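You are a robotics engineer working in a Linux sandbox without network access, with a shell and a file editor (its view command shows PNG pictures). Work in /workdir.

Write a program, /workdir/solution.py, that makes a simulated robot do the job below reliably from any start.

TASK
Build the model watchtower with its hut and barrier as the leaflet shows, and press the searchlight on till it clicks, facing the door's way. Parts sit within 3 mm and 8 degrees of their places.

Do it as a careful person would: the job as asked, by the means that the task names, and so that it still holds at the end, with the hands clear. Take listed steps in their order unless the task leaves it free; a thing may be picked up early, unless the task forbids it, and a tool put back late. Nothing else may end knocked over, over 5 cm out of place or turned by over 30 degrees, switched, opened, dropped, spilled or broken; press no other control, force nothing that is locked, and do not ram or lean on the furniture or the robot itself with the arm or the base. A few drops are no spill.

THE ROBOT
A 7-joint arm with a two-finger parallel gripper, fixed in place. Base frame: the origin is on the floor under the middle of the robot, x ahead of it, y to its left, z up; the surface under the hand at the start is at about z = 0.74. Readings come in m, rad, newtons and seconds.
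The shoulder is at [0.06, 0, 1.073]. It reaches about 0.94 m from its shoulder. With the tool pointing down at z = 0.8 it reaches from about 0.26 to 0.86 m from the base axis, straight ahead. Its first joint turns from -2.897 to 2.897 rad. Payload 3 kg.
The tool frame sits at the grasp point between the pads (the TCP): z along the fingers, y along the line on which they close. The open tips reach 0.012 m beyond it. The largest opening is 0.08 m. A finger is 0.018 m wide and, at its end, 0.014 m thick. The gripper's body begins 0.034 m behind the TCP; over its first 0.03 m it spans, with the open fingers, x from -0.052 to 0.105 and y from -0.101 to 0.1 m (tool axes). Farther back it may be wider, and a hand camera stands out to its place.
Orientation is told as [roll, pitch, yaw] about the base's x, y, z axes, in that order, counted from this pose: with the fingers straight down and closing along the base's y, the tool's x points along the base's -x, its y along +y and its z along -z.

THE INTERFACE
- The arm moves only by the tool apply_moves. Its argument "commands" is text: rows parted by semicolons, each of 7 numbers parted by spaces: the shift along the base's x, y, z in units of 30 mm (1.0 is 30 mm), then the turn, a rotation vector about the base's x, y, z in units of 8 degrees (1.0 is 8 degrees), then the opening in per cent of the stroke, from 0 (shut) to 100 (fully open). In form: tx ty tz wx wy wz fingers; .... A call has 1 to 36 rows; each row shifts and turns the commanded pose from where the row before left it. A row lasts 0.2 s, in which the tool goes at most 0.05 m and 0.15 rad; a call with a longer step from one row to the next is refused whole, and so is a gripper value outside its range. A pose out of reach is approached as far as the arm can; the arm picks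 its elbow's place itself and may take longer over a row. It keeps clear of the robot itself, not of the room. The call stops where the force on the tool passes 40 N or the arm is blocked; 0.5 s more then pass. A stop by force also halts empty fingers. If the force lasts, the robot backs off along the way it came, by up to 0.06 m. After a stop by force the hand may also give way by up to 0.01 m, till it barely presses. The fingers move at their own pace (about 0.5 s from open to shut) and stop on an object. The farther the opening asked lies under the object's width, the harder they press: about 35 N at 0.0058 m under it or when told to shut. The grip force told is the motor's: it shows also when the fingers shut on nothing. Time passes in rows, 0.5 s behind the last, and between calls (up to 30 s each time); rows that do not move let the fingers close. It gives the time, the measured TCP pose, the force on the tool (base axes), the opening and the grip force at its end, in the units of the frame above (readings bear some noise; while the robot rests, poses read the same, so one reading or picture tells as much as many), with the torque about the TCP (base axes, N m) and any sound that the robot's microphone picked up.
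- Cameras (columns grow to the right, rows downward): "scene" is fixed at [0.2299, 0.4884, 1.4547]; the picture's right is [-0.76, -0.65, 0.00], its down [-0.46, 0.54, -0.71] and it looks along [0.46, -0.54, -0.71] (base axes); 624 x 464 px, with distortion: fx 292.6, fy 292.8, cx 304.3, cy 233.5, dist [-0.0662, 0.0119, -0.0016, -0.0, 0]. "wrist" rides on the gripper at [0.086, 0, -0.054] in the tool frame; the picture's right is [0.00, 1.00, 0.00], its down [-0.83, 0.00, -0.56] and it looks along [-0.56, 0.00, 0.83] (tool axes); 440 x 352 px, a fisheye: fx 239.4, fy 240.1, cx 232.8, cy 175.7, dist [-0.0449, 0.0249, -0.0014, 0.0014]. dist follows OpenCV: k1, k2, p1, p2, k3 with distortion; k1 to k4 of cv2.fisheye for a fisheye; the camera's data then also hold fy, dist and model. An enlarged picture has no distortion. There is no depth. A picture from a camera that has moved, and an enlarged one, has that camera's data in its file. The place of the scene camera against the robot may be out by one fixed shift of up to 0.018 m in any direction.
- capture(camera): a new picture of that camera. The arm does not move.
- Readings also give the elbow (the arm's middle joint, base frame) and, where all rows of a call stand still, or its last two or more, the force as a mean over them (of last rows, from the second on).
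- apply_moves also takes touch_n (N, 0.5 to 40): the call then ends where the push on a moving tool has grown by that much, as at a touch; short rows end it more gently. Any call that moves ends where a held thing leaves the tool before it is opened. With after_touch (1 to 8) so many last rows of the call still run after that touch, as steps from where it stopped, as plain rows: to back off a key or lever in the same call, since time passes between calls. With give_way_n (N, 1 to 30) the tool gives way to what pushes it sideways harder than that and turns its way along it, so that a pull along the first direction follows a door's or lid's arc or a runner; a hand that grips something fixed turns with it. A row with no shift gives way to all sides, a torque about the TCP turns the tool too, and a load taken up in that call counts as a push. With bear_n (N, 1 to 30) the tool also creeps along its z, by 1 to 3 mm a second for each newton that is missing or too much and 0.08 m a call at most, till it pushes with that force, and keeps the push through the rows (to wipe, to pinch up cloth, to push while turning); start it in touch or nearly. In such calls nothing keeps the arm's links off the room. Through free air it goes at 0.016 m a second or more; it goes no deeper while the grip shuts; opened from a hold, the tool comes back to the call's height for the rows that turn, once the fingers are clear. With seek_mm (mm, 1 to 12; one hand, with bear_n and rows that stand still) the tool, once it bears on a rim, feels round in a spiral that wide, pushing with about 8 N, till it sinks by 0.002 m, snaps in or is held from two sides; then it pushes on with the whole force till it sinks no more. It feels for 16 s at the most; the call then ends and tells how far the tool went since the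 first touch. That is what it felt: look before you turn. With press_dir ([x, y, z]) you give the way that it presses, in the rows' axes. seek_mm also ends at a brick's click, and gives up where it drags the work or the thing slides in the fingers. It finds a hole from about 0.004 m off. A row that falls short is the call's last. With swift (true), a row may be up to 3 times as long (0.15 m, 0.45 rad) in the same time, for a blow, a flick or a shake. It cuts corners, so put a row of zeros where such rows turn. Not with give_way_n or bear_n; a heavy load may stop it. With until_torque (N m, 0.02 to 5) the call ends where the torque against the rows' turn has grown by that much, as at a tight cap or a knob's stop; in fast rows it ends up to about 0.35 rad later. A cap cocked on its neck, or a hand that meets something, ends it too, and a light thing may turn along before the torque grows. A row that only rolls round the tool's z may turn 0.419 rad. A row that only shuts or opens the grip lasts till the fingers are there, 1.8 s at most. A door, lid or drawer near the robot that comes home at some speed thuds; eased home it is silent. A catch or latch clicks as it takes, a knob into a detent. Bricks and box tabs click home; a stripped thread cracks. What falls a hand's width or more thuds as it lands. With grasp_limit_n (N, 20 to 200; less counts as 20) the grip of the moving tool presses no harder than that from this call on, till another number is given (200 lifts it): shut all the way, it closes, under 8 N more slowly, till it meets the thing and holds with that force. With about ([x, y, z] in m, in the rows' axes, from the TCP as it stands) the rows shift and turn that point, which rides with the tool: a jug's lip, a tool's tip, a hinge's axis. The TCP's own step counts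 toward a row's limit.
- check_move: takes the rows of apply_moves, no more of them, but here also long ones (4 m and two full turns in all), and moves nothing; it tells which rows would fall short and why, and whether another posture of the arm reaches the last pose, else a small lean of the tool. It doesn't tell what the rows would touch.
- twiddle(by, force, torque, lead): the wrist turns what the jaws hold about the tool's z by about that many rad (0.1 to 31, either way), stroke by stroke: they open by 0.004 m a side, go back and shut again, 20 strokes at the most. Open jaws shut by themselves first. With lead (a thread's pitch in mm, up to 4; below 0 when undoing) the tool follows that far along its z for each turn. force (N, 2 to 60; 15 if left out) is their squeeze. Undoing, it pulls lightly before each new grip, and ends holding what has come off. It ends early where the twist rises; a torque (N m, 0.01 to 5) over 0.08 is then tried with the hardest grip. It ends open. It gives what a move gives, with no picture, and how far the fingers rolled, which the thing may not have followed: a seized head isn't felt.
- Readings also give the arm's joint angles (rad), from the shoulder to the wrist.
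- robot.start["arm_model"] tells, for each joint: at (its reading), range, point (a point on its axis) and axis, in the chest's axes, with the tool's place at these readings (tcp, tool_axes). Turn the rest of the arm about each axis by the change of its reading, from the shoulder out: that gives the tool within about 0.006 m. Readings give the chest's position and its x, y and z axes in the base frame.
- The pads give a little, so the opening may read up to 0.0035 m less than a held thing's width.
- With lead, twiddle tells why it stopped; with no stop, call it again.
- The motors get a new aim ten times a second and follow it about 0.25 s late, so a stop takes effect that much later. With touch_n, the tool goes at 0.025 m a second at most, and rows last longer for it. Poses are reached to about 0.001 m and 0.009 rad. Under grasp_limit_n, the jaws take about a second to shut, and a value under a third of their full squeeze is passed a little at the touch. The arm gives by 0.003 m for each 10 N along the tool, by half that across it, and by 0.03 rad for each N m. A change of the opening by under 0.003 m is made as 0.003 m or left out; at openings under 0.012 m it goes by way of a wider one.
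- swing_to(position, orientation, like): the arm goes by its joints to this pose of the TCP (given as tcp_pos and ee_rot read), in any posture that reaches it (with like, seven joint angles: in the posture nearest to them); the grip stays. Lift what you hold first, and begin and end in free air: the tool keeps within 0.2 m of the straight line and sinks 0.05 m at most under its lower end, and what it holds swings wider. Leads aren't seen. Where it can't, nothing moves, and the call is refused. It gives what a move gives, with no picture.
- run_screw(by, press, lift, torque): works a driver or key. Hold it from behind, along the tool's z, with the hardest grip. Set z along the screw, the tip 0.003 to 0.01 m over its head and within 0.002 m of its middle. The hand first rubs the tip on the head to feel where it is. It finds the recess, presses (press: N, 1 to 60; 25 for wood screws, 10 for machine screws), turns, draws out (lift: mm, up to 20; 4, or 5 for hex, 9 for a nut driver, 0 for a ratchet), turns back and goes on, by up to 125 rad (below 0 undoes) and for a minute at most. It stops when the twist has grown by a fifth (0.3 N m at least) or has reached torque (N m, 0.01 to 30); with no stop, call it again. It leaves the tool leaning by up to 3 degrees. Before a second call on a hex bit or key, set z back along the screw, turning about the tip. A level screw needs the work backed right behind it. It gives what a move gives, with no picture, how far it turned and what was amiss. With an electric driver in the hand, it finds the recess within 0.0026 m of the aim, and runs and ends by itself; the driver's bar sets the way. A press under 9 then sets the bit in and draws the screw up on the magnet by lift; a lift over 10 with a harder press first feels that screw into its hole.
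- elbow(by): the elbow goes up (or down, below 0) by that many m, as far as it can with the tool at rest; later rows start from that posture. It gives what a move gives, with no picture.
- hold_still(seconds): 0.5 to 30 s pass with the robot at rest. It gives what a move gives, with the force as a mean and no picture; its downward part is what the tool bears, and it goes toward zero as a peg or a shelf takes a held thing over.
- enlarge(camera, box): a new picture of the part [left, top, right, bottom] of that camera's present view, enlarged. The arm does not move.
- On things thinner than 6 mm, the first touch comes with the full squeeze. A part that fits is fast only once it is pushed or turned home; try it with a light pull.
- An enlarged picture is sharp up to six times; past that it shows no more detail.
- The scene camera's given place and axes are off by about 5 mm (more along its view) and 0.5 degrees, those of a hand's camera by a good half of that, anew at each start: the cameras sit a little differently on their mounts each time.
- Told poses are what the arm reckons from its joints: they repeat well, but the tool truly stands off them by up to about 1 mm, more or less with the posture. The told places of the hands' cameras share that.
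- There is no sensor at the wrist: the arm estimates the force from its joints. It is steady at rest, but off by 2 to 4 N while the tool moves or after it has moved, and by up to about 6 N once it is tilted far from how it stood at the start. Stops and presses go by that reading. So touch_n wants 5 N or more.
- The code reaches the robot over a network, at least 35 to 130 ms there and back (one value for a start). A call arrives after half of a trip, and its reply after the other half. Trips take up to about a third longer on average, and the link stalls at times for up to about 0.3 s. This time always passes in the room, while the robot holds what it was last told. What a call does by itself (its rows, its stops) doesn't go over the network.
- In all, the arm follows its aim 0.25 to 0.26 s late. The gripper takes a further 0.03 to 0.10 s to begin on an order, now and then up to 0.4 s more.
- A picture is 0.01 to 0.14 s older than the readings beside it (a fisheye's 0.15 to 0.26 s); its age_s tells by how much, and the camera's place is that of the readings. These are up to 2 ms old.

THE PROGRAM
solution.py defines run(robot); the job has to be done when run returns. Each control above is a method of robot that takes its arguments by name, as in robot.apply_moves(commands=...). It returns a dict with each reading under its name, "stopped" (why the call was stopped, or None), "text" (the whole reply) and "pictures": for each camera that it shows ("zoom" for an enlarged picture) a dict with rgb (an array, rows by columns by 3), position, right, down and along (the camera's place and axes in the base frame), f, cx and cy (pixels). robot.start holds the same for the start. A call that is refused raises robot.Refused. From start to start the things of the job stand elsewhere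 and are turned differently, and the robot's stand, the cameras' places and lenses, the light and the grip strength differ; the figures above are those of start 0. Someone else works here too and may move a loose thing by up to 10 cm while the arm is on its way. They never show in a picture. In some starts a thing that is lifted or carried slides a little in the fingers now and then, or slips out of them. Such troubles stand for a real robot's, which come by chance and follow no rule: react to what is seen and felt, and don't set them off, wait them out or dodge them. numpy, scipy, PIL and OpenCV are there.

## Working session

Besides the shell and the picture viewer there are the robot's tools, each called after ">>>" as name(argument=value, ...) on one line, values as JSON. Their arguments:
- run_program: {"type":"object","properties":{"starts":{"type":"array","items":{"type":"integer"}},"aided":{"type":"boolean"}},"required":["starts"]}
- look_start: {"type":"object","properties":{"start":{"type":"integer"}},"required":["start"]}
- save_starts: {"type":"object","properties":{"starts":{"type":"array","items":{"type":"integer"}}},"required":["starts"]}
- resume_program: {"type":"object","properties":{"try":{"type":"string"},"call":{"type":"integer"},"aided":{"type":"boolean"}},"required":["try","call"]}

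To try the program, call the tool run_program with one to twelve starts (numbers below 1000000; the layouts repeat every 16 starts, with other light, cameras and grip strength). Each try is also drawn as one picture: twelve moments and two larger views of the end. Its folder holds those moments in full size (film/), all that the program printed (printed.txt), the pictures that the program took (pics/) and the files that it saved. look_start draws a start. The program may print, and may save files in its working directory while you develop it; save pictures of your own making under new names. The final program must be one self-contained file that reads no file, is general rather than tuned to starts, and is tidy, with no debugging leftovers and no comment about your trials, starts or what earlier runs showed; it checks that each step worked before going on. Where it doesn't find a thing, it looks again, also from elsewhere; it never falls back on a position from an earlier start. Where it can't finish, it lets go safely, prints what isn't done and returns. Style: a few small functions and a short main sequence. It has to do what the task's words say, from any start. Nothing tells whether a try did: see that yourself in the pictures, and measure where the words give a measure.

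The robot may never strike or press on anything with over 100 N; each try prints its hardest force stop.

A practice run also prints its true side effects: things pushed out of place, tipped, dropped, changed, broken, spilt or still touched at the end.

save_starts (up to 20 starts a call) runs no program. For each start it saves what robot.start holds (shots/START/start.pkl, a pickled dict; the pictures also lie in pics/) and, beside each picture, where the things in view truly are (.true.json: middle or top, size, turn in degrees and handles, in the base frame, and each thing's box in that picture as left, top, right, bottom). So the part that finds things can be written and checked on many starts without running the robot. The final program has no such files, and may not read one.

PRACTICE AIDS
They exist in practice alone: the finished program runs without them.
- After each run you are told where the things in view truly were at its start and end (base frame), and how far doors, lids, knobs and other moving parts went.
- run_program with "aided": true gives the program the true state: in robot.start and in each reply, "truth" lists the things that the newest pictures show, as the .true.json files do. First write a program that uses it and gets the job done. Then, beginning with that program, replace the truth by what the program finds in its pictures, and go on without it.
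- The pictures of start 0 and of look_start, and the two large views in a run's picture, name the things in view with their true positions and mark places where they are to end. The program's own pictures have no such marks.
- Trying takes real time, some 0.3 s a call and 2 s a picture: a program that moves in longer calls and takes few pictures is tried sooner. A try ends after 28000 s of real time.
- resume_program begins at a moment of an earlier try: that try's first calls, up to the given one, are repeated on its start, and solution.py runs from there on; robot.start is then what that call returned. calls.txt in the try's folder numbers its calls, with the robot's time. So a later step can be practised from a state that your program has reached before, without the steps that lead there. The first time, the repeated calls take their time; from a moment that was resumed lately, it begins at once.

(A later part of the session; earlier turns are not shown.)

```bash
cd /workdir && ls && wc -l src/* && cat dev/mk.sh && cat src/1_geometry.py src/2_*.py
```

```text
dev
pics
runs
shots
solution.py
src
start0
tmp
tmp_ims.png
  186 src/1_geometry.py
  123 src/2_kit.py
  274 src/3_vision.py
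  138 src/4_arm.py
  204 src/5_bench.py
  225 src/6_plan.py
  213 src/7_find.py
  295 src/8_build.py
 1658 total
#!/bin/bash
cd /workdir; cat src/*.py > solution.py; [ "$1" = final ] || cat dev/debug.py >> solution.py
python -c "import ast;ast.parse(open('solution.py').read())"
"""Builds the model watchtower, leaflet step by leaflet step.

Every part is a small solid model whose edges are fitted to enlarged wrist pictures. A planner picks
grasps and ways that the arm reaches and that keep the hand clear; a part that cannot go to its
place in one grasp is set down and taken anew. Shapes are given in mm, all else in m and rad.
"""
import collections
import contextlib
import copy
import functools
import itertools

import cv2
import numpy as np
from scipy.optimize import least_squares
from scipy.spatial import ConvexHull
from scipy.spatial.distance import cdist
from scipy.spatial.transform import Rotation

MM = 0.001
DEG = np.pi / 180
TABLE = 0.74


class Trouble(Exception):
    """A step did not work; the text says why."""


class FellShort(Trouble):
    """The arm could not reach a pose, but met nothing."""


# ---------------------------------------------------------------- poses (4 x 4 matrices)

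def frame(at=(0, 0, 0), turn=(0, 0, 0)):
    pose = np.eye(4)
    pose[:3, :3] = cv2.Rodrigues(np.array(turn, float))[0]
    pose[:3, 3] = at
    return pose


def spin(angle):
    return frame(turn=(0, 0, angle))


def inverse(pose):
    back = np.eye(4)
    back[:3, :3] = pose[:3, :3].T
    back[:3, 3] = -pose[:3, 3] @ pose[:3, :3]
    return back


def carry(pose, points):
    return np.asarray(points) @ pose[:3, :3].T + pose[:3, 3]


def raised(pose, height):
    return frame((0, 0, height)) @ pose


def levelled(pose):
    return frame(pose[:3, 3]) @ spin(bearing(pose[:, 0]))


def difference(start, end):
    """Shift and rotation vector, in the outer axes, that lead from one pose to another."""
    return end[:3, 3] - start[:3, 3], cv2.Rodrigues(end[:3, :3] @ start[:3, :3].T)[0].ravel()


def nudged(pose, shift, turn):
    moved = frame(turn=turn) @ pose
    moved[:3, 3] = pose[:3, 3] + shift
    return moved


def apart(one, other):
    return tuple(np.linalg.norm(part) for part in difference(one, other))


def unit(vectors):
    return vectors / (np.linalg.norm(vectors, axis=-1, keepdims=True) + 1e-12)


def bearing(vector):
    return np.arctan2(vector[1], vector[0])


def wrapped(angle):
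    return (angle + np.pi) % (2 * np.pi) - np.pi


# ---------------------------------------------------------------- solid models

def block(x, y, z):
    """Corners of a box; each argument is a (from, to) pair or a width about zero."""
    spans = [(-s / 2, s / 2) if np.isscalar(s) else s for s in (x, y, z)]
    return np.array(list(itertools.product(*spans))) * MM


def lathe(profile, sides=20):
    """Corners of a body turned about z from (radius, z) pairs."""
    angles = np.arange(sides) * 2 * np.pi / sides
    return np.array([(r * np.cos(a), r * np.sin(a), z) for r, z in profile for a in angles]) * MM


def all_round(corners, quarters=range(4)):
    return [carry(spin(q * np.pi / 2), corners) for q in quarters]


def hull_edges(hull):
    """Ends and face normals of each edge of a convex hull."""
    for face, others in enumerate(hull.neighbors):
        for other in others[others > face]:
            normals = hull.equations[[face, other], :3]
            if normals[0] @ normals[1] < 0.9999:
                yield hull.points[np.intersect1d(*hull.simplices[[face, other]])], normals


class Shape:
    """Convex solids, given as (colour, corners, ...), with marks along their edges and spots on their skin."""

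    def __init__(self, *groups, pitch=4 * MM, shade=0.0):
        self.shade = shade
        self.solids = [(colour, ConvexHull(corners)) for colour, *many in groups for corners in many]
        planes = [np.unique(hull.equations.round(7), axis=0) for _, hull in self.solids]
        self.planes = np.vstack(planes)
        self.first_planes = np.cumsum([0] + [len(p) for p in planes[:-1]])
        self.corners = np.vstack([hull.points[hull.vertices] for _, hull in self.solids])
        self.middle = (self.corners.min(0) + self.corners.max(0)) / 2
        self.radius = np.linalg.norm(self.corners - self.middle, axis=1).max()
        self.mark_edges(pitch)
        self.spot_skin(pitch)
        self.cloud = np.vstack([self.corners, self.marks, self.spots])

    def depth(self, points):
        """How far points lie inside the shape; below zero outside."""
        heights = points @ self.planes[:, :3].T + self.planes[:, 3]
        return -np.maximum.reduceat(heights, self.first_planes, axis=1).min(1)

    def mark_edges(self, pitch):
        marks = []
        for _, hull in self.solids:
            for (a, b), normals in hull_edges(hull):
                length = np.linalg.norm(b - a)
                count = max(1, round(length / pitch))
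                if length > 0.6 * MM:
                    marks += [np.r_[a + (b - a) * (i + 0.5) / count, (b - a) / count, normals.ravel()]
                              for i in range(count)]
        marks = np.array(marks)
        open_faces = [self.depth(marks[:, :3] + 0.05 * MM * (marks[:, a:a + 3] - marks[:, b:b + 3])) < 0
                      for a, b in ((6, 9), (9, 6))]
        marks = marks[(open_faces[0] | open_faces[1]) & (self.depth(marks[:, :3]) < 0.01 * MM)]
        self.marks, self.spans, self.sides = marks[:, :3], marks[:, 3:6], marks[:, 6:].reshape(-1, 2, 3)
        self.rounded = np.sum(self.sides[:, 0] * self.sides[:, 1], axis=1) > np.cos(19 * DEG)

    def spot_skin(self, pitch):
        random, spots, normals, colours = np.random.default_rng(0), [], [], []
        for colour, hull in self.solids:
            triangles = hull.points[hull.simplices]
            areas = np.linalg.norm(np.cross(*(triangles[:, 1:] - triangles[:, :1]).transpose(1, 0, 2)), axis=1)
            chosen = random.choice(len(areas), int(hull.area / pitch ** 2) + 8, p=areas / areas.sum())
            spots.append(np.einsum("nk,nkd->nd", random.dirichlet([1, 1, 1], len(chosen)), triangles[chosen]))
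            normals.append(hull.equations[chosen, :3])
            colours += [colour] * len(chosen)
        spots, normals = np.vstack(spots), np.vstack(normals)
        bare = self.depth(spots + 0.02 * MM * normals) < 0
        self.spots, self.normals, self.colours = spots[bare], normals[bare], np.array(colours)[bare]

    def hides(self, points, eye, margin=-0.15 * MM):
        """Which points the shape, grown by the margin, hides from the eye (all in its own axes)."""
        rays = eye - points - 0.015 * unit(eye - points)
        heights = points @ self.planes[:, :3].T + self.planes[:, 3] - margin
        slopes = rays @ self.planes[:, :3].T + 1e-12
        crossing = -heights / slopes
        enter = np.maximum.reduceat(np.where(slopes < 0, crossing, 0), self.first_planes, axis=1)
        leave = np.minimum.reduceat(np.where(slopes > 0, crossing, 1), self.first_planes, axis=1)
        return (np.maximum(enter, 0) < np.minimum(leave, 1)).any(1)

    def marks_seen_from(self, eye):
        facing = np.einsum("nsd,nd->ns", self.sides, unit(eye - self.marks)) > 0
        seen = np.flatnonzero(np.where(self.rounded, facing[:, 0] != facing[:, 1], facing.any(1)))
        return seen[~self.hides(self.marks[seen], eye)]

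    def spots_seen_from(self, eye):
        seen = np.flatnonzero(np.sum(self.normals * unit(eye - self.spots), axis=1) > 0.2)
        return seen[~self.hides(self.spots[seen], eye)]


# ---------------------------------------------------------------- the kit, the leaflet and the hand

def peg(width, depth, foot, height, x=0, y=0):
    top = foot + height
    corners = [block(width, depth, (foot - 0.15, top - 1.5)), block(width - 3, depth - 3, (top - 1.5, top))]
    return np.vstack(corners) + np.array([x, y, 0]) * MM


def pane(width, x, z):
    """A door or window on the front (-y) of a body of this width."""
    return block(x, (-width / 2 - 0.05, -width / 2 + 0.3), z)


def windows(width, spans, z, quarters=range(4)):
    return ("black", *[corners for x in spans for corners in all_round(pane(width, x, z), quarters)])


def drum(profile):
    return carry(frame((0, 0, 28 * MM), (np.pi / 2, 0, 0)), lathe(profile))


class Part:
    """A part, its seat on the part under it, and the faces by which it can be gripped.

    A grip is (closing axis, its span along that axis, rectangles that the pads may press on), the
    rectangles given along the two other axes. Square parts look the same after a quarter turn.
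    """

    def __init__(self, name, shape, under=None, seat=(0, 0, 0), grips=(), square=False, peg_height=8):
        self.name, self.shape, self.under, self.grips, self.square = name, shape, under, grips, square
        self.seat, self.peg_height = frame(np.array(seat) * MM), peg_height * MM

    def rests(self):
        """The ways in which the part can lie on a level top through the origin, the upright one first."""
        solids = [hull for _, hull in self.shape.solids]
        centre = np.average([h.points.mean(0) for h in solids], axis=0, weights=[h.volume for h in solids])
        rests = [frame((*-self.shape.middle[:2], 0))]
        for face in np.unique(ConvexHull(self.shape.corners).equations.round(4), axis=0):
            rest = frame(turn=Rotation.align_vectors([[0, 0, -1]], [face[:3]])[0].as_rotvec())
            rest = frame((*-carry(rest, self.shape.middle)[:2], -face[3])) @ rest
            corners, (*above, height) = carry(rest, self.shape.corners), carry(rest, centre)
            rim = ConvexHull(corners[corners[:, 2] < 0.3 * MM, :2]).equations
            known = max(same[2, :3] @ rest[2, :3] for other in rests for same in self.alike(other))
            if (rim @ [*above, 1]).max() < -0.2 * height and known < np.cos(15 * DEG):
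                rests.append(rest)
        return rests

    def alike(self, pose):
        return [pose @ spin(q * np.pi / 2) for q in range(4 if self.square else 1)]

    def off(self, pose, other):
        """Distance and angle between two poses, as far as they can be told apart."""
        return min((apart(pose, same) for same in self.alike(other)), key=lambda gap: gap[1])


def walls(width, height):
    return [(axis, (-width / 2, width / 2), [((-width / 2, width / 2), (0, height))]) for axis in (0, 1)]


def storey(name, width, height, under, seat, colour, *trim, square=True):
    shape = Shape((colour, block(width, width, (0, height))), ("grey", peg(30, 30, height, 8)), *trim)
    return Part(name, shape, under, seat, walls(width, height), square)


BASE = Part("tower base", Shape(
    ("soil", block(170, 130, (0.3, 21.8))), ("grey", block(170, (-57.4, -27.8), (21.75, 21.85))),
    ("green", block(170, (-65, -57.4), (21.75, 21.85)), block(170, (-27.8, 65), (21.75, 21.85))),
    ("pale", peg(30, 30, 22, 8, -35, 20), peg(18, 18, 22, 7, 48, 28), peg(12, 8, 22, 5, -35, -10.85),
     peg(11, 11, 22, 6.8, 62.3, -42.4)), pitch=5 * MM))
HUT = Part("sentry hut", Shape(
    ("green", block(34, 34, (0, 42))), ("grey", peg(18, 18, 42, 7)), ("red", pane(34, 16.4, (0, 34))),
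    windows(34, [14], (22, 33.7), (1, 2, 3))), BASE, (48, 28, 22), walls(34, 42), peg_height=7)
DOOR = storey("door storey", 44, 52, BASE, (-35, 20, 22), "grey", ("red", pane(44, 18.6, (17.4, 48.2))), square=False)
HUT_ROOF = Part("pointed roof", Shape(("red", np.vstack([block(42.6, 42.6, (0, 9.3)), [0, 0, 23.1 * MM]]))),
                HUT, (0, 0, 42), walls(42, 9), True, 7)
SLIT = storey("slit storey", 44, 38, DOOR, (0, 0, 52), "grey", windows(44, [(-14, -4), (4, 14)], (20, 22.6)))
STAIR = Part("door stair", Shape(
    ("grey", block(24, (-16, -8), (0, 6)), block(24, (-8, 0), (0, 12)), block(24, (0, 8), (0, 18))), pitch=3 * MM),
    BASE, (-35, -10.85, 22), [(0, (-12, 12), [((-16, -8), (0, 6)), ((-8, 0), (0, 12)), ((0, 8), (0, 18))]),
                           (1, (-16, 8), [((-12, 12), (0, 6))])], peg_height=5)
WINDOW = storey("window storey", 44, 45, SLIT, (0, 0, 38), "grey", windows(44, [16], (16, 33.6)))
BARRIER = Part("striped barrier", Shape(
    ("grey", block(22, 22, (0, 24)), *[block((x, x + 9), 4, (18, 22)) for x in (-65, -47, -29)]),
    ("red", *[block((x, x + 9), 4, (18, 22)) for x in (-56, -38, -20)]),
    ("black", block((-62, -57.3), 4.8, (0, 18))), pitch=3 * MM), BASE, (62.3, -42.4, 22), walls(22, 24), peg_height=7)
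LEDGE = storey("tower ledge", 58, 14, WINDOW, (0, 0, 45), "brown")
CABIN = storey("lookout cabin", 54, 36, LEDGE, (0, 0, 14), "grey",
               windows(54, [(x - 4.9, x + 4.9) for x in (-18, -6, 6, 18)], (13.1, 30)))
ROOF = Part("railed roof", Shape(
    ("grey", block(58, 58, (0, 13.3)), *all_round(block(51.8, (24.7, 25.9), (22.3, 23.5))),
     *all_round(block((24.7, 25.9), (24.7, 25.9), (13.3, 22.3)))),
    ("yellow", lathe([(2.5, 13.3), (2.5, 19.5), (1.7, 21)]))), CABIN, (0, 0, 36), walls(58, 13), True)
LAMP = Part("searchlight", Shape(
    ("black", lathe([(10, 0), (10, 8)]), lathe([(4, 8), (4, 20)])),
    ("grey", drum([(6, -11.2), (10, -7.2), (10, 10), (9, 11)])), ("yellow", drum([(8.9, 10.9), (8.9, 11.1), (3, 11.9)])),
    pitch=2.5 * MM), ROOF, (0, 0, 13.3),
    [(0, (-10, 10), [((-9, 7), (25, 31))]), (1, (-11.8, 11.2), [((-5, 5), (23, 33))])])
STEPS = [HUT, DOOR, HUT_ROOF, SLIT, STAIR, WINDOW, BARRIER, LEDGE, CABIN, ROOF, LAMP]

LEAFLET = Part("leaflet", Shape(("paper", carry(frame(turn=(62 * DEG, 0, 0)), block(420, (0, 297), (0, 2)))),
                                pitch=10 * MM, shade=12 * MM))
WALLS = Part("walls", Shape(("grey", block(1200, (190, 200), (0, 650)), block((-585, -575), (-900, 200), (0, 650))),
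                            pitch=30 * MM))
SCENE_CAMERA = Part("scene camera", Shape(("black", block(100, 100, (-40, 100))), pitch=20 * MM))
ANYTHING = object()

CAMERA = frame((0.086, 0, -0.054))
CAMERA[:3, :3] = unit(np.array([[0, 1, 0], [-0.828, 0, -0.56], [-0.56, 0, 0.828]])).T
PALM = Shape(("grey", np.vstack([block(42, 196, (-42, -34)), block(50, 206, (-60, -42)), block(62, 206, (-112, -90))]),
              block((-52, -25), 36, (-87, -45)), block(64, 230, (-132, -88)), lathe([(62, -170), (62, -110)], 8),
              carry(CAMERA, block(30, 28, (-31, -3))), np.vstack([block((25, 35), 14, (-103, -88)),
                                                                 block((85, 95), 14, (-80, -64))])),
             pitch=20 * MM, shade=2 * MM)
FINGER = Shape(("grey", block(18, (0, 14), (-8, 12)), np.vstack([block(18, (6, 14), (-8, -7)), block(21, (12, 27), (-26, -24))]),
                block(21, (12, 27), (-36, -24))), shade=1.5 * MM)


def hand(tool, opening):
    """The hand's shapes and poses."""
    return [(PALM, tool)] + [(FINGER, tool @ spin(a) @ frame((0, opening / 2, 0))) for a in (0, np.pi)]
```

```bash
cd /workdir && cat src/3_*.py src/4_*.py
```

```text
# ---------------------------------------------------------------- pictures

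def sample(image, pixels):
    """Colours at sub-pixel places."""
    flat = pixels.reshape(-1, 2).astype(np.float32)
    rows = np.resize(flat, (len(flat) // 1024 + 1, 1024, 2))
    found = cv2.remap(image, rows, None, cv2.INTER_LINEAR, borderMode=cv2.BORDER_REPLICATE)
    return found.reshape(-1, 3)[:len(flat)].reshape(*pixels.shape[:-1], 3)


def toned(light):
    """Light on a scale where equal steps are equal contrasts."""
    return np.log(np.sqrt(light) + 24)


class View:
    """An enlarged picture, its camera, and the (shape, pose) pairs known to stand in its way."""

    def __init__(self, picture, mount=np.eye(4), screens=()):
        self.rgb = picture["rgb"].astype(np.float32)
        self.light = cv2.GaussianBlur((self.rgb + 1) ** 2, (0, 0), 0.8)
        self.tone = toned(self.light)
        self.grey = np.median(self.tone[::4, ::4], axis=(0, 1))
        self.size = np.array(self.rgb.shape[1::-1])
        self.focal, self.centre = picture["f"], np.array([picture["cx"], picture["cy"]])
        self.told = frame(picture["position"])
        self.told[:3, :3] = Rotation.from_matrix(np.array([picture[k] for k in ("right", "down", "along")]).T).as_matrix()
        self.pose = self.told @ mount
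        self.screens = list(screens)
        self.maps = {}

    @property
    def eye(self):
        return self.pose[:3, 3]

    def local(self, points):
        return (points - self.eye) @ self.pose[:3, :3]

    def pixels(self, points):
        local = self.local(points)
        return local[..., :2] / np.maximum(local[..., 2:], MM) * self.focal + self.centre

    def on_level(self, pixels, height):
        """Where the rays through these pixels meet a level plane."""
        rays = np.c_[(pixels - self.centre) / self.focal, np.ones(len(pixels))] @ self.pose[:3, :3].T
        return self.eye + rays * (height - self.eye[2]) / np.minimum(rays[:, 2:], -0.01)

    def scale(self, point):
        """Pixels per metre at a point."""
        return self.focal / max(self.local(point)[2], 0.02)

    def shows(self, points, owner=None):
        """Which points lie in the picture with no screen, save their owner, before them."""
        pixels = self.pixels(points)
        free = ((pixels > 3) & (pixels < self.size - 4)).all(1)
        for shape, pose in self.screens:
            if shape is not owner and free.any():
                back = inverse(pose)
                free[free] = ~shape.hides(carry(back, points[free]), carry(back, self.eye), shape.shade)
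        return free

    def edges_of(self, shape, pose, screened=True):
        """Places, pixels, picture directions and lengths of the edge marks in sight."""
        seen = shape.marks_seen_from(carry(inverse(pose), self.eye))
        points, spans = carry(pose, shape.marks[seen]), shape.spans[seen] @ pose[:3, :3].T
        if screened:
            free = self.shows(points, shape)
            points, spans = points[free], spans[free]
        strokes = self.pixels(points + spans / 2) - self.pixels(points - spans / 2)
        return points, self.pixels(points), unit(strokes), np.linalg.norm(strokes, axis=1)

    def nearest_edges(self, pixels, along, lengths, reach):
        """Offset (pixels) and contrast of the likeliest picture edge across each mark."""
        steps = np.arange(-np.ceil(reach) - 2, np.ceil(reach) + 3)
        taps = np.linspace(-0.4, 0.4, 5)[:, None] * (along * lengths[:, None])[:, None, None]
        across = steps[:, None, None] * (along @ [[0, 1], [-1, 0]])[:, None, None]
        profile = sample(self.light, pixels[:, None, None] + across + taps).mean(2)
        slope, contrast = (np.linalg.norm(p[:, 2:] - p[:, :-2], axis=2) for p in (profile, toned(profile)))
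        before, here, after = slope[:, :-2], slope[:, 1:-1], slope[:, 2:]
        peaks = np.where((here >= before) & (here > after), contrast[:, 1:-1], 0)
        best = np.argmax(np.sqrt(peaks) * np.exp(-(steps[2:-2] / reach) ** 2), axis=1)
        before, here, after, peak = (a[np.arange(len(best)), best] for a in (before, here, after, peaks))
        return steps[2:-2][best] + (after - before) / np.maximum(4 * here - 2 * (before + after), 1e-6) * (peak > 0), peak


def firmness(contrast):
    return contrast ** 2 / (contrast ** 2 + 0.06 ** 2)


def edge_terms(view, shape, pose, reach):
    """For each mark in sight: its place, the way it would have to move, how far (m), and a weight."""
    points, pixels, along, lengths = view.edges_of(shape, pose)
    if not len(points):
        return np.zeros((0, 3)), np.zeros((0, 3)), np.zeros(0), np.zeros(0)
    scale = view.scale(pose[:3, 3])
    reach = max(reach * scale, 1.5)
    offsets, contrast = view.nearest_edges(pixels, along, lengths, reach)
    across, local = along @ [[0, 1], [-1, 0]], view.local(points)
    ways = np.c_[across, -np.sum(across * local[:, :2], axis=1) / local[:, 2]] @ view.pose[:3, :3].T
    weights = firmness(contrast) * np.minimum(lengths / scale / (3 * MM), 1.5) / (1 + (2.5 * offsets / reach) ** 2)
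    return points, ways, offsets * local[:, 2] / view.focal, weights


LOOSE = np.array([20 * MM, 20 * MM, 1 * MM, 0.2 * DEG, 0.2 * DEG, 30 * DEG])
FREE = np.array([8 * MM, 8 * MM, 8 * MM, 2 * DEG, 2 * DEG, 5 * DEG])
ASKEW = np.array([8 * MM, 8 * MM, 8 * MM, 15 * DEG, 15 * DEG, 15 * DEG])
REACHES = np.array([3, 2.5, 2, 1.5, 1, 1, 0.6, 0.6, 0.4]) * MM


def fitted(shape, guess, views, play=LOOSE, axes=np.eye(4), reaches=REACHES):
    """The pose whose edges lie on the pictures' edges; play is the guess's doubt along and about the axes."""
    basis = np.kron(np.eye(2), axes[:3, :3])
    stiffness = basis @ np.diag(play ** -2.0) @ basis.T
    pose = guess
    for reach in reaches:
        normal, pull = stiffness.copy(), stiffness @ np.concatenate(difference(pose, guess))
        for view in views:
            points, ways, gaps, weights = edge_terms(view, shape, pose, reach)
            levers = np.c_[ways, np.cross(points - pose[:3, 3], ways)]
            weighted = levers.T * weights / (0.3 * MM + reach) ** 2
            normal, pull = normal + weighted @ levers, pull + weighted @ gaps
        step = np.linalg.solve(normal, pull)
        pose = nudged(pose, step[:3], step[3:])
    return pose


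# ---------------------------------------------------------------- recognising

def edge_maps(view, shrink):
    """For eight directions, how clearly an edge of that direction lies near each pixel of the shrunk picture."""
    if shrink not in view.maps:
        small = cv2.resize(view.tone, None, fx=shrink, fy=shrink, interpolation=cv2.INTER_AREA)
        right, down = (cv2.Sobel(small, -1, *order) / 4 for order in ((1, 0), (0, 1)))
        slopes = [np.linalg.norm(down * np.cos(a) - right * np.sin(a), axis=2) for a in np.arange(8) * np.pi / 8]
        maps = [cv2.dilate(firmness(np.maximum(slopes[i] - 1.5 * slopes[i - 4], 0)), np.ones((2, 2))) for i in range(8)]
        view.maps[shrink] = np.array([np.pad(m - 0.6 * cv2.GaussianBlur(m, (0, 0), 5), 1) for m in maps], np.float32)
    return view.maps[shrink]


def searched(shape, stances, view, centre, radius, cell=2 * MM, keep=2):
    """The stances (poses about the origin), shifted level to within radius of centre, that best match the edges."""
    shrink = min(1, round(1.3 / (cell * view.scale(centre)), 2))
    maps = edge_maps(view, shrink)
    line = np.arange(-radius, radius + cell / 2, cell)
    shifts = np.array([(x, y, 0) for x in line for y in line if np.hypot(x, y) <= radius])
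    steps, found = (shifts @ view.pose[:3, :3]).astype(np.float32).T[:, :, None], []
    for stance in stances:
        pose = frame((*centre[:2], 0)) @ stance
        points, _, along, lengths = view.edges_of(shape, pose, screened=False)
        chosen = np.searchsorted(np.cumsum(lengths), (np.arange(90) + 0.5) / 90 * lengths.sum())
        x, y, z = view.local(points[chosen]).astype(np.float32).T[:, None] + steps
        columns, rows = (np.clip(a / z * np.float32(view.focal * shrink) + np.float32((c + 0.5) * shrink + 1.5), 0, n - 1).astype(np.int32)
                         for a, c, n in zip((x, y), view.centre, maps.shape[:0:-1]))
        directions = (np.round(bearing(along[chosen].T) * 8 / np.pi) % 8).astype(np.int32)
        scores = maps.ravel()[(directions * maps.shape[1] + rows) * maps.shape[2] + columns].mean(1)
        found.append((scores.max(), frame(shifts[scores.argmax()]) @ pose))
    best = []
    for _, pose in sorted(found, key=lambda f: -f[0]):
        if len(best) < keep and all(d > 5 * cell or a > 20 * DEG for d, a in (apart(pose, other) for other in best)):
            best.append(pose)
    return best


def edge_support(shape, pose, views, within=0.5 * MM):
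    """The length (m) of the shape's edges that the pictures confirm, and the length in sight."""
    confirmed = total = 0
    for view in views:
        _, pixels, along, lengths = view.edges_of(shape, pose)
        if len(pixels):
            scale = view.scale(carry(pose, shape.middle))
            near = max(within * scale, 1.2)
            offsets, contrast = view.nearest_edges(pixels, along, lengths, 1.5 * near)
            confirmed += lengths @ (firmness(1.5 * contrast) * np.exp(-(offsets / near) ** 4)) / scale
            total += lengths.sum() / scale
    return confirmed, total


def tints(view, pixels):
    """Brightness, redness and yellowness at pixels, against the grey of the table."""
    red, green, blue = np.moveaxis(sample(view.tone, pixels) - view.grey, -1, 0)
    return np.stack([(red + green) / 2, red - green, green - blue], -1)


def tint_of(shape, pose, views, colour):
    """The tints that the views show where the shape has this colour; not a number if they hardly show it."""
    found = []
    for view in views:
        seen = shape.spots_seen_from(carry(inverse(pose), view.eye))
        points = carry(pose, shape.spots[seen[shape.colours[seen] == colour]])
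        found += list(tints(view, view.pixels(points[view.shows(points, shape)])))
    return np.median(found, axis=0) if len(found) >= 8 else np.full(3, np.nan)


def unrest(view):
    """How strongly corners, and edges of any kind, show round each pixel, known things apart."""
    grid = np.dstack(np.meshgrid(*(np.arange(2, length, 4) for length in view.size)))
    bare = view.shows(view.on_level(grid.reshape(-1, 2), TABLE)).reshape(grid.shape[:2])
    bare = cv2.resize(cv2.erode(bare.astype(np.float32), np.ones((3, 3))), view.size) > 0.99
    right, down = (cv2.Sobel(view.tone, -1, *order) / 4 * bare[..., None] for order in ((1, 0), (0, 1)))
    slope = np.sqrt(np.sum(right ** 2 + down ** 2, axis=2)) + 1e-6
    xx, xy, yy = (cv2.GaussianBlur(firmness(slope / 2.5) / slope ** 2 * np.sum(a * b, axis=2), (0, 0), 9)
                  for a, b in ((right, right), (right, down), (down, down)))
    return (xx + yy) / 2 - np.hypot((xx - yy) / 2, xy), xx + yy


def plain_share(view, edges, places, radius):
    """For each place, the share of a ring about it that shows bare grey table, and the share that is in sight."""
    angles = np.arange(24) * np.pi / 12
    rings = places[:, None] + radius * np.c_[np.cos(angles), np.sin(angles), 0 * angles]
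    pixels, shown = view.pixels(rings), view.shows(rings.reshape(-1, 3)).reshape(-1, len(angles))
    plain = (sample(cv2.merge([edges] * 3), pixels)[..., 0] < 0.13) & (np.abs(tints(view, pixels)[..., 1:]).max(-1) < 0.1)
    return (plain & shown).mean(1), shown.mean(1)


def lone_corners(view):
    """Places of corners, the strongest first: the clear ones amid bare table, and the doubtful ones."""
    corners, edges = unrest(view)
    rows, columns = np.nonzero((corners == cv2.dilate(corners, np.ones((15, 15)))) & (corners > 0.05))
    order = np.argsort(-corners[rows, columns])
    spots, clear = view.on_level(np.c_[columns, rows][order], TABLE + 0.02), corners[rows, columns][order] > 0.075
    free = view.shows(spots)
    if not free.any():
        return [], []
    plain, shown = plain_share(view, edges, spots, 0.06)
    likely = free & clear & (plain > 0.52 * shown)
    return spots[likely], spots[free & ~likely & (plain > np.where(clear, 0.1, 0.52) * shown)]


def stances(part, rests, step):
    """The part lying on the table at the origin in each of these ways, turned all round."""
    return [spin(angle) @ raised(rest, TABLE) for rest in rests
            for angle in np.arange(0, np.pi / 2 if part.square and abs(rest[2, 2]) > 0.99 else 2 * np.pi, step)]


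def evidence(shape, pose, views, within=0.5 * MM):
    """The length (m) of edges that speak for the pose, less those that speak against it."""
    confirmed, total = edge_support(shape, pose, views, within)
    return confirmed - total / 2


def match(shape, pose, views, within=0.5 * MM):
    """The share of the edges in sight that the pictures confirm."""
    confirmed, total = edge_support(shape, pose, views, within)
    return confirmed / (total + 0.01)


def relocated(shape, guess, views, radius, play=LOOSE, turns=(0,)):
    """The best fit within a level shift of radius from the guess."""
    turned = [spin(turn) @ frame((*-guess[:2, 3], 0)) @ guess for turn in turns]
    found = searched(shape, turned, views[-1], guess[:3, 3], radius, max(2 * MM, shape.radius / 35), 3)
    return max((fitted(shape, pose, views, play) for pose in [guess] + found), key=lambda p: match(shape, p, views))


def mount_error(shape, pose, views):
    """The wrist camera's offset from its told place, from views of one thing that lies on the table."""
    sightings = []
    for view in views:
        seen = relocated(shape, pose, [view], 25 * MM, FREE, np.arange(-3, 4) * DEG)
        seen = fitted(shape, seen, [view], FREE)
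        if match(shape, seen, [view]) > 0.55:
            sightings.append((view.told, inverse(view.pose) @ seen))
    if len(sightings) < 3:
        raise Trouble("the base is not where it was")

    def misfits(x):
        thing, mount = frame((x[0], x[1], TABLE)) @ spin(x[2]), frame(x[3:6], x[6:])
        gaps = [difference(thing, told @ mount @ local) for told, local in sightings]
        return np.concatenate([np.r_[shift / (0.5 * MM), turn / (0.25 * DEG)] for shift, turn in gaps]
                              + [x[3:6] / (3 * MM), x[6:] / (0.35 * DEG)])

    x = least_squares(misfits, np.r_[pose[:2, 3], bearing(pose[:, 0]), np.zeros(6)], loss="soft_l1", f_scale=2).x
    return frame(x[3:6], x[6:]), frame((x[0], x[1], TABLE)) @ spin(x[2])


# ---------------------------------------------------------------- the arm

DOWN = np.diag([-1.0, 1, -1, 1])
STROKE = 0.08
SHORT = "it fell short"


class Arm:
    """The robot's kinematics, its moves and its newest readings."""

    def __init__(self, robot):
        model, chest = robot.start["arm_model"], np.array(robot.start["chest position"])
        self.robot, self.state = robot, robot.start
        self.rest, self.limits = np.array(model["at"]), np.array(model["range"])
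        self.points, self.axes = np.array(model["point"]) + chest, unit(np.array(model["axis"]))
        self.rest_tool = self.tool
        self.opening, self.clicked = STROKE, False

    @property
    def tool(self):
        return frame(self.state["tcp_pos"], Rotation.from_euler("xyz", self.state["ee_rot"]).as_rotvec()) @ DOWN

    @property
    def joints(self):
        return np.array(self.state["joint angles"])

    @property
    def width(self):
        return self.state["gripper_width"]

    @property
    def upthrust(self):
        return self.state["contact_force"][2]

    def chain(self, joints):
        """Points and axes of the joints, and the tool's poses, for rows of joint angles."""
        pose, points, axes = np.tile(np.eye(4), (len(joints), 1, 1)), [], []
        for point, axis, angles in zip(self.points, self.axes, (joints - self.rest).T):
            points.append(pose[:, :3, :3] @ point + pose[:, :3, 3])
            axes.append(pose[:, :3, :3] @ axis)
            step = np.tile(np.eye(4), (len(joints), 1, 1))
            step[:, :3, :3] = Rotation.from_rotvec(np.outer(angles, axis)).as_matrix()
            step[:, :3, 3] = point - step[:, :3, :3] @ point
            pose = pose @ step
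        return np.stack(points, 1), np.stack(axes, 1), pose @ self.rest_tool

    def solve(self, tools, seeds):
        """Joint angles near the seeds, with the elbow leaning as in them, that reach the tool poses.

        Also tells how far (rad) they stay from stops and stretched-out postures; below 0 is out of reach.
        """
        tools = np.array(tools)
        joints = np.array(np.broadcast_to(seeds, (len(tools), 7)))
        lean = self.chain(joints)[1][:, 3, 2]
        for _ in range(25):
            points, axes, reached = self.chain(joints)
            turn = Rotation.from_matrix(tools[:, :3, :3] @ reached[:, :3, :3].transpose(0, 2, 1)).as_rotvec()
            error = np.c_[tools[:, :3, 3] - reached[:, :3, 3], 0.3 * turn, 0.2 * (lean - axes[:, 3, 2])]
            leaning = np.cross(axes, axes[:, 3:4])[..., 2:] * (np.arange(7) < 3)[:, None]
            levers = np.dstack([np.cross(axes, reached[:, None, :3, 3] - points), 0.3 * axes, 0.2 * leaning])
            step = np.linalg.solve(levers @ levers.transpose(0, 2, 1) + 1e-4 * np.eye(7), levers @ error[..., None])
            joints += step[..., 0] / np.maximum(1, np.abs(step).max(1) / 0.5)
            if np.abs(step).max() < 1e-3:
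                break
        return joints, np.where(np.abs(error[:, :6]).max(1) < MM, self.ease(joints), -1)

    def ease(self, joints):
        ease = np.minimum(joints - self.limits[:, 0], self.limits[:, 1] - joints).min(1)
        return np.minimum(ease, np.minimum(joints[:, 3] - 0.55, joints[:, 5] - 0.15))

    def postures(self, tools, twists=(0, 0.7, -0.7, 1.2, -1.2)):
        """Joint angles and ease for tool poses; the elbow is up, and leans aside only where that helps."""
        tools = np.array(tools)
        best, most = np.zeros((len(tools), 7)), np.full(len(tools), -np.inf)
        for twist in twists:
            hard = np.flatnonzero(most < 0.2)
            if len(hard):
                seeds = np.tile([0, 0.3 + abs(twist) / 2, twist, 1.9, 0, 1.1, 0], (len(hard), 1))
                wrists = tools[hard, :3, 3] - 0.21 * tools[hard, :3, 2] - self.points[0]
                seeds[:, 0] = bearing(wrists.T) - bearing(self.chain(seeds)[0][0, 5] - self.points[0])
                points, axes, reached = self.chain(seeds)
                seeds[:, 6] = bearing(reached[:, :3, 1].T) - bearing(tools[hard, :3, 1].T)
                joints, ease = self.solve(tools[hard], seeds)
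                joints = wrapped(joints - self.limits.mean(1)) + self.limits.mean(1)
                ease = np.where(ease == -1, -1, self.ease(joints))
                better = ease > most[hard] + 0.05
                best[hard[better]], most[hard[better]] = joints[better], ease[better]
        return best, most

    def link_balls(self, joints):
        """Middles of balls, 0.06 m in radius, that cover the forearm, its bulge and the wrist."""
        points, axes, tool = (a[0] for a in self.chain(joints[None]))
        spine = np.vstack([np.linspace(points[3], points[5], 9), np.linspace(points[5], carry(tool, (0, 0, -0.21)), 3)])
        return np.vstack([spine, spine[4:9] + 0.04 * axes[5], spine[5:9] + 0.08 * axes[5]])

    def follow(self, poses, stride=0.04, **options):
        """Moves through the poses and comes to rest; tells why it stopped short, if it did."""
        rows = []
        for start, end in zip([self.tool, *poses], poses):
            shift, turn = difference(start, end)
            count = int(max(np.linalg.norm(shift) / stride, np.linalg.norm(turn) / 0.13)) + 1
            rows += [np.r_[shift / 0.03, turn / (8 * DEG)] / count] * count
        rows.append(np.zeros(6))
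        for first in range(0, len(rows), 36):
            text = ";".join(" ".join(f"{v:.4f}" for v in (*row, 100 * self.opening / STROKE))
                            for row in rows[first:first + 36])
            self.state = self.robot.apply_moves(commands=text, **options)
            self.clicked |= any(sound in str(self.state.get("heard")) for sound in ("snap", "click"))
            if self.state["stopped"]:
                return self.state["stopped"]
        gap, turn = apart(poses[-1], self.tool) if poses else (0, 0)
        return SHORT if gap > 8 * MM or turn > 3 * DEG else None

    def swing(self, pose, joints):
        """Goes to a pose by the joints, ending in that posture; where that is refused, along the same way by rows."""
        turned = Rotation.from_matrix((pose @ DOWN)[:3, :3]).as_euler("xyz")
        try:
            self.state = self.robot.swing_to(position=pose[:3, 3].tolist(), orientation=turned.tolist(), like=joints.tolist())
        except self.robot.Refused:
            return self.follow([*self.chain(np.linspace(self.joints, joints, 14)[1:-1])[2], pose])
        return self.state["stopped"]

    def set_fingers(self, opening):
        self.opening = float(np.clip(opening, 0, STROKE))
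        self.follow([])

    def picture(self, point, radius):
        """An enlarged wrist picture of the ball about this point."""
        lens = self.robot.start["pictures"]["wrist"]
        local = carry(inverse(self.tool @ CAMERA), point)
        slant = np.arctan2(np.linalg.norm(local[:2]), local[2])
        size = np.array(lens["rgb"].shape[1::-1])
        half = np.clip(lens["f"] * np.arctan(radius / np.linalg.norm(local)), 36, 140)
        middle = np.clip(unit(local[:2]) * slant * lens["f"] + [lens["cx"], lens["cy"]], half, size - half)
        box = [int(v) for v in (*(middle - half), *(middle + half))]
        return self.robot.enlarge(camera="wrist", box=box)["pictures"]["zoom"]
```

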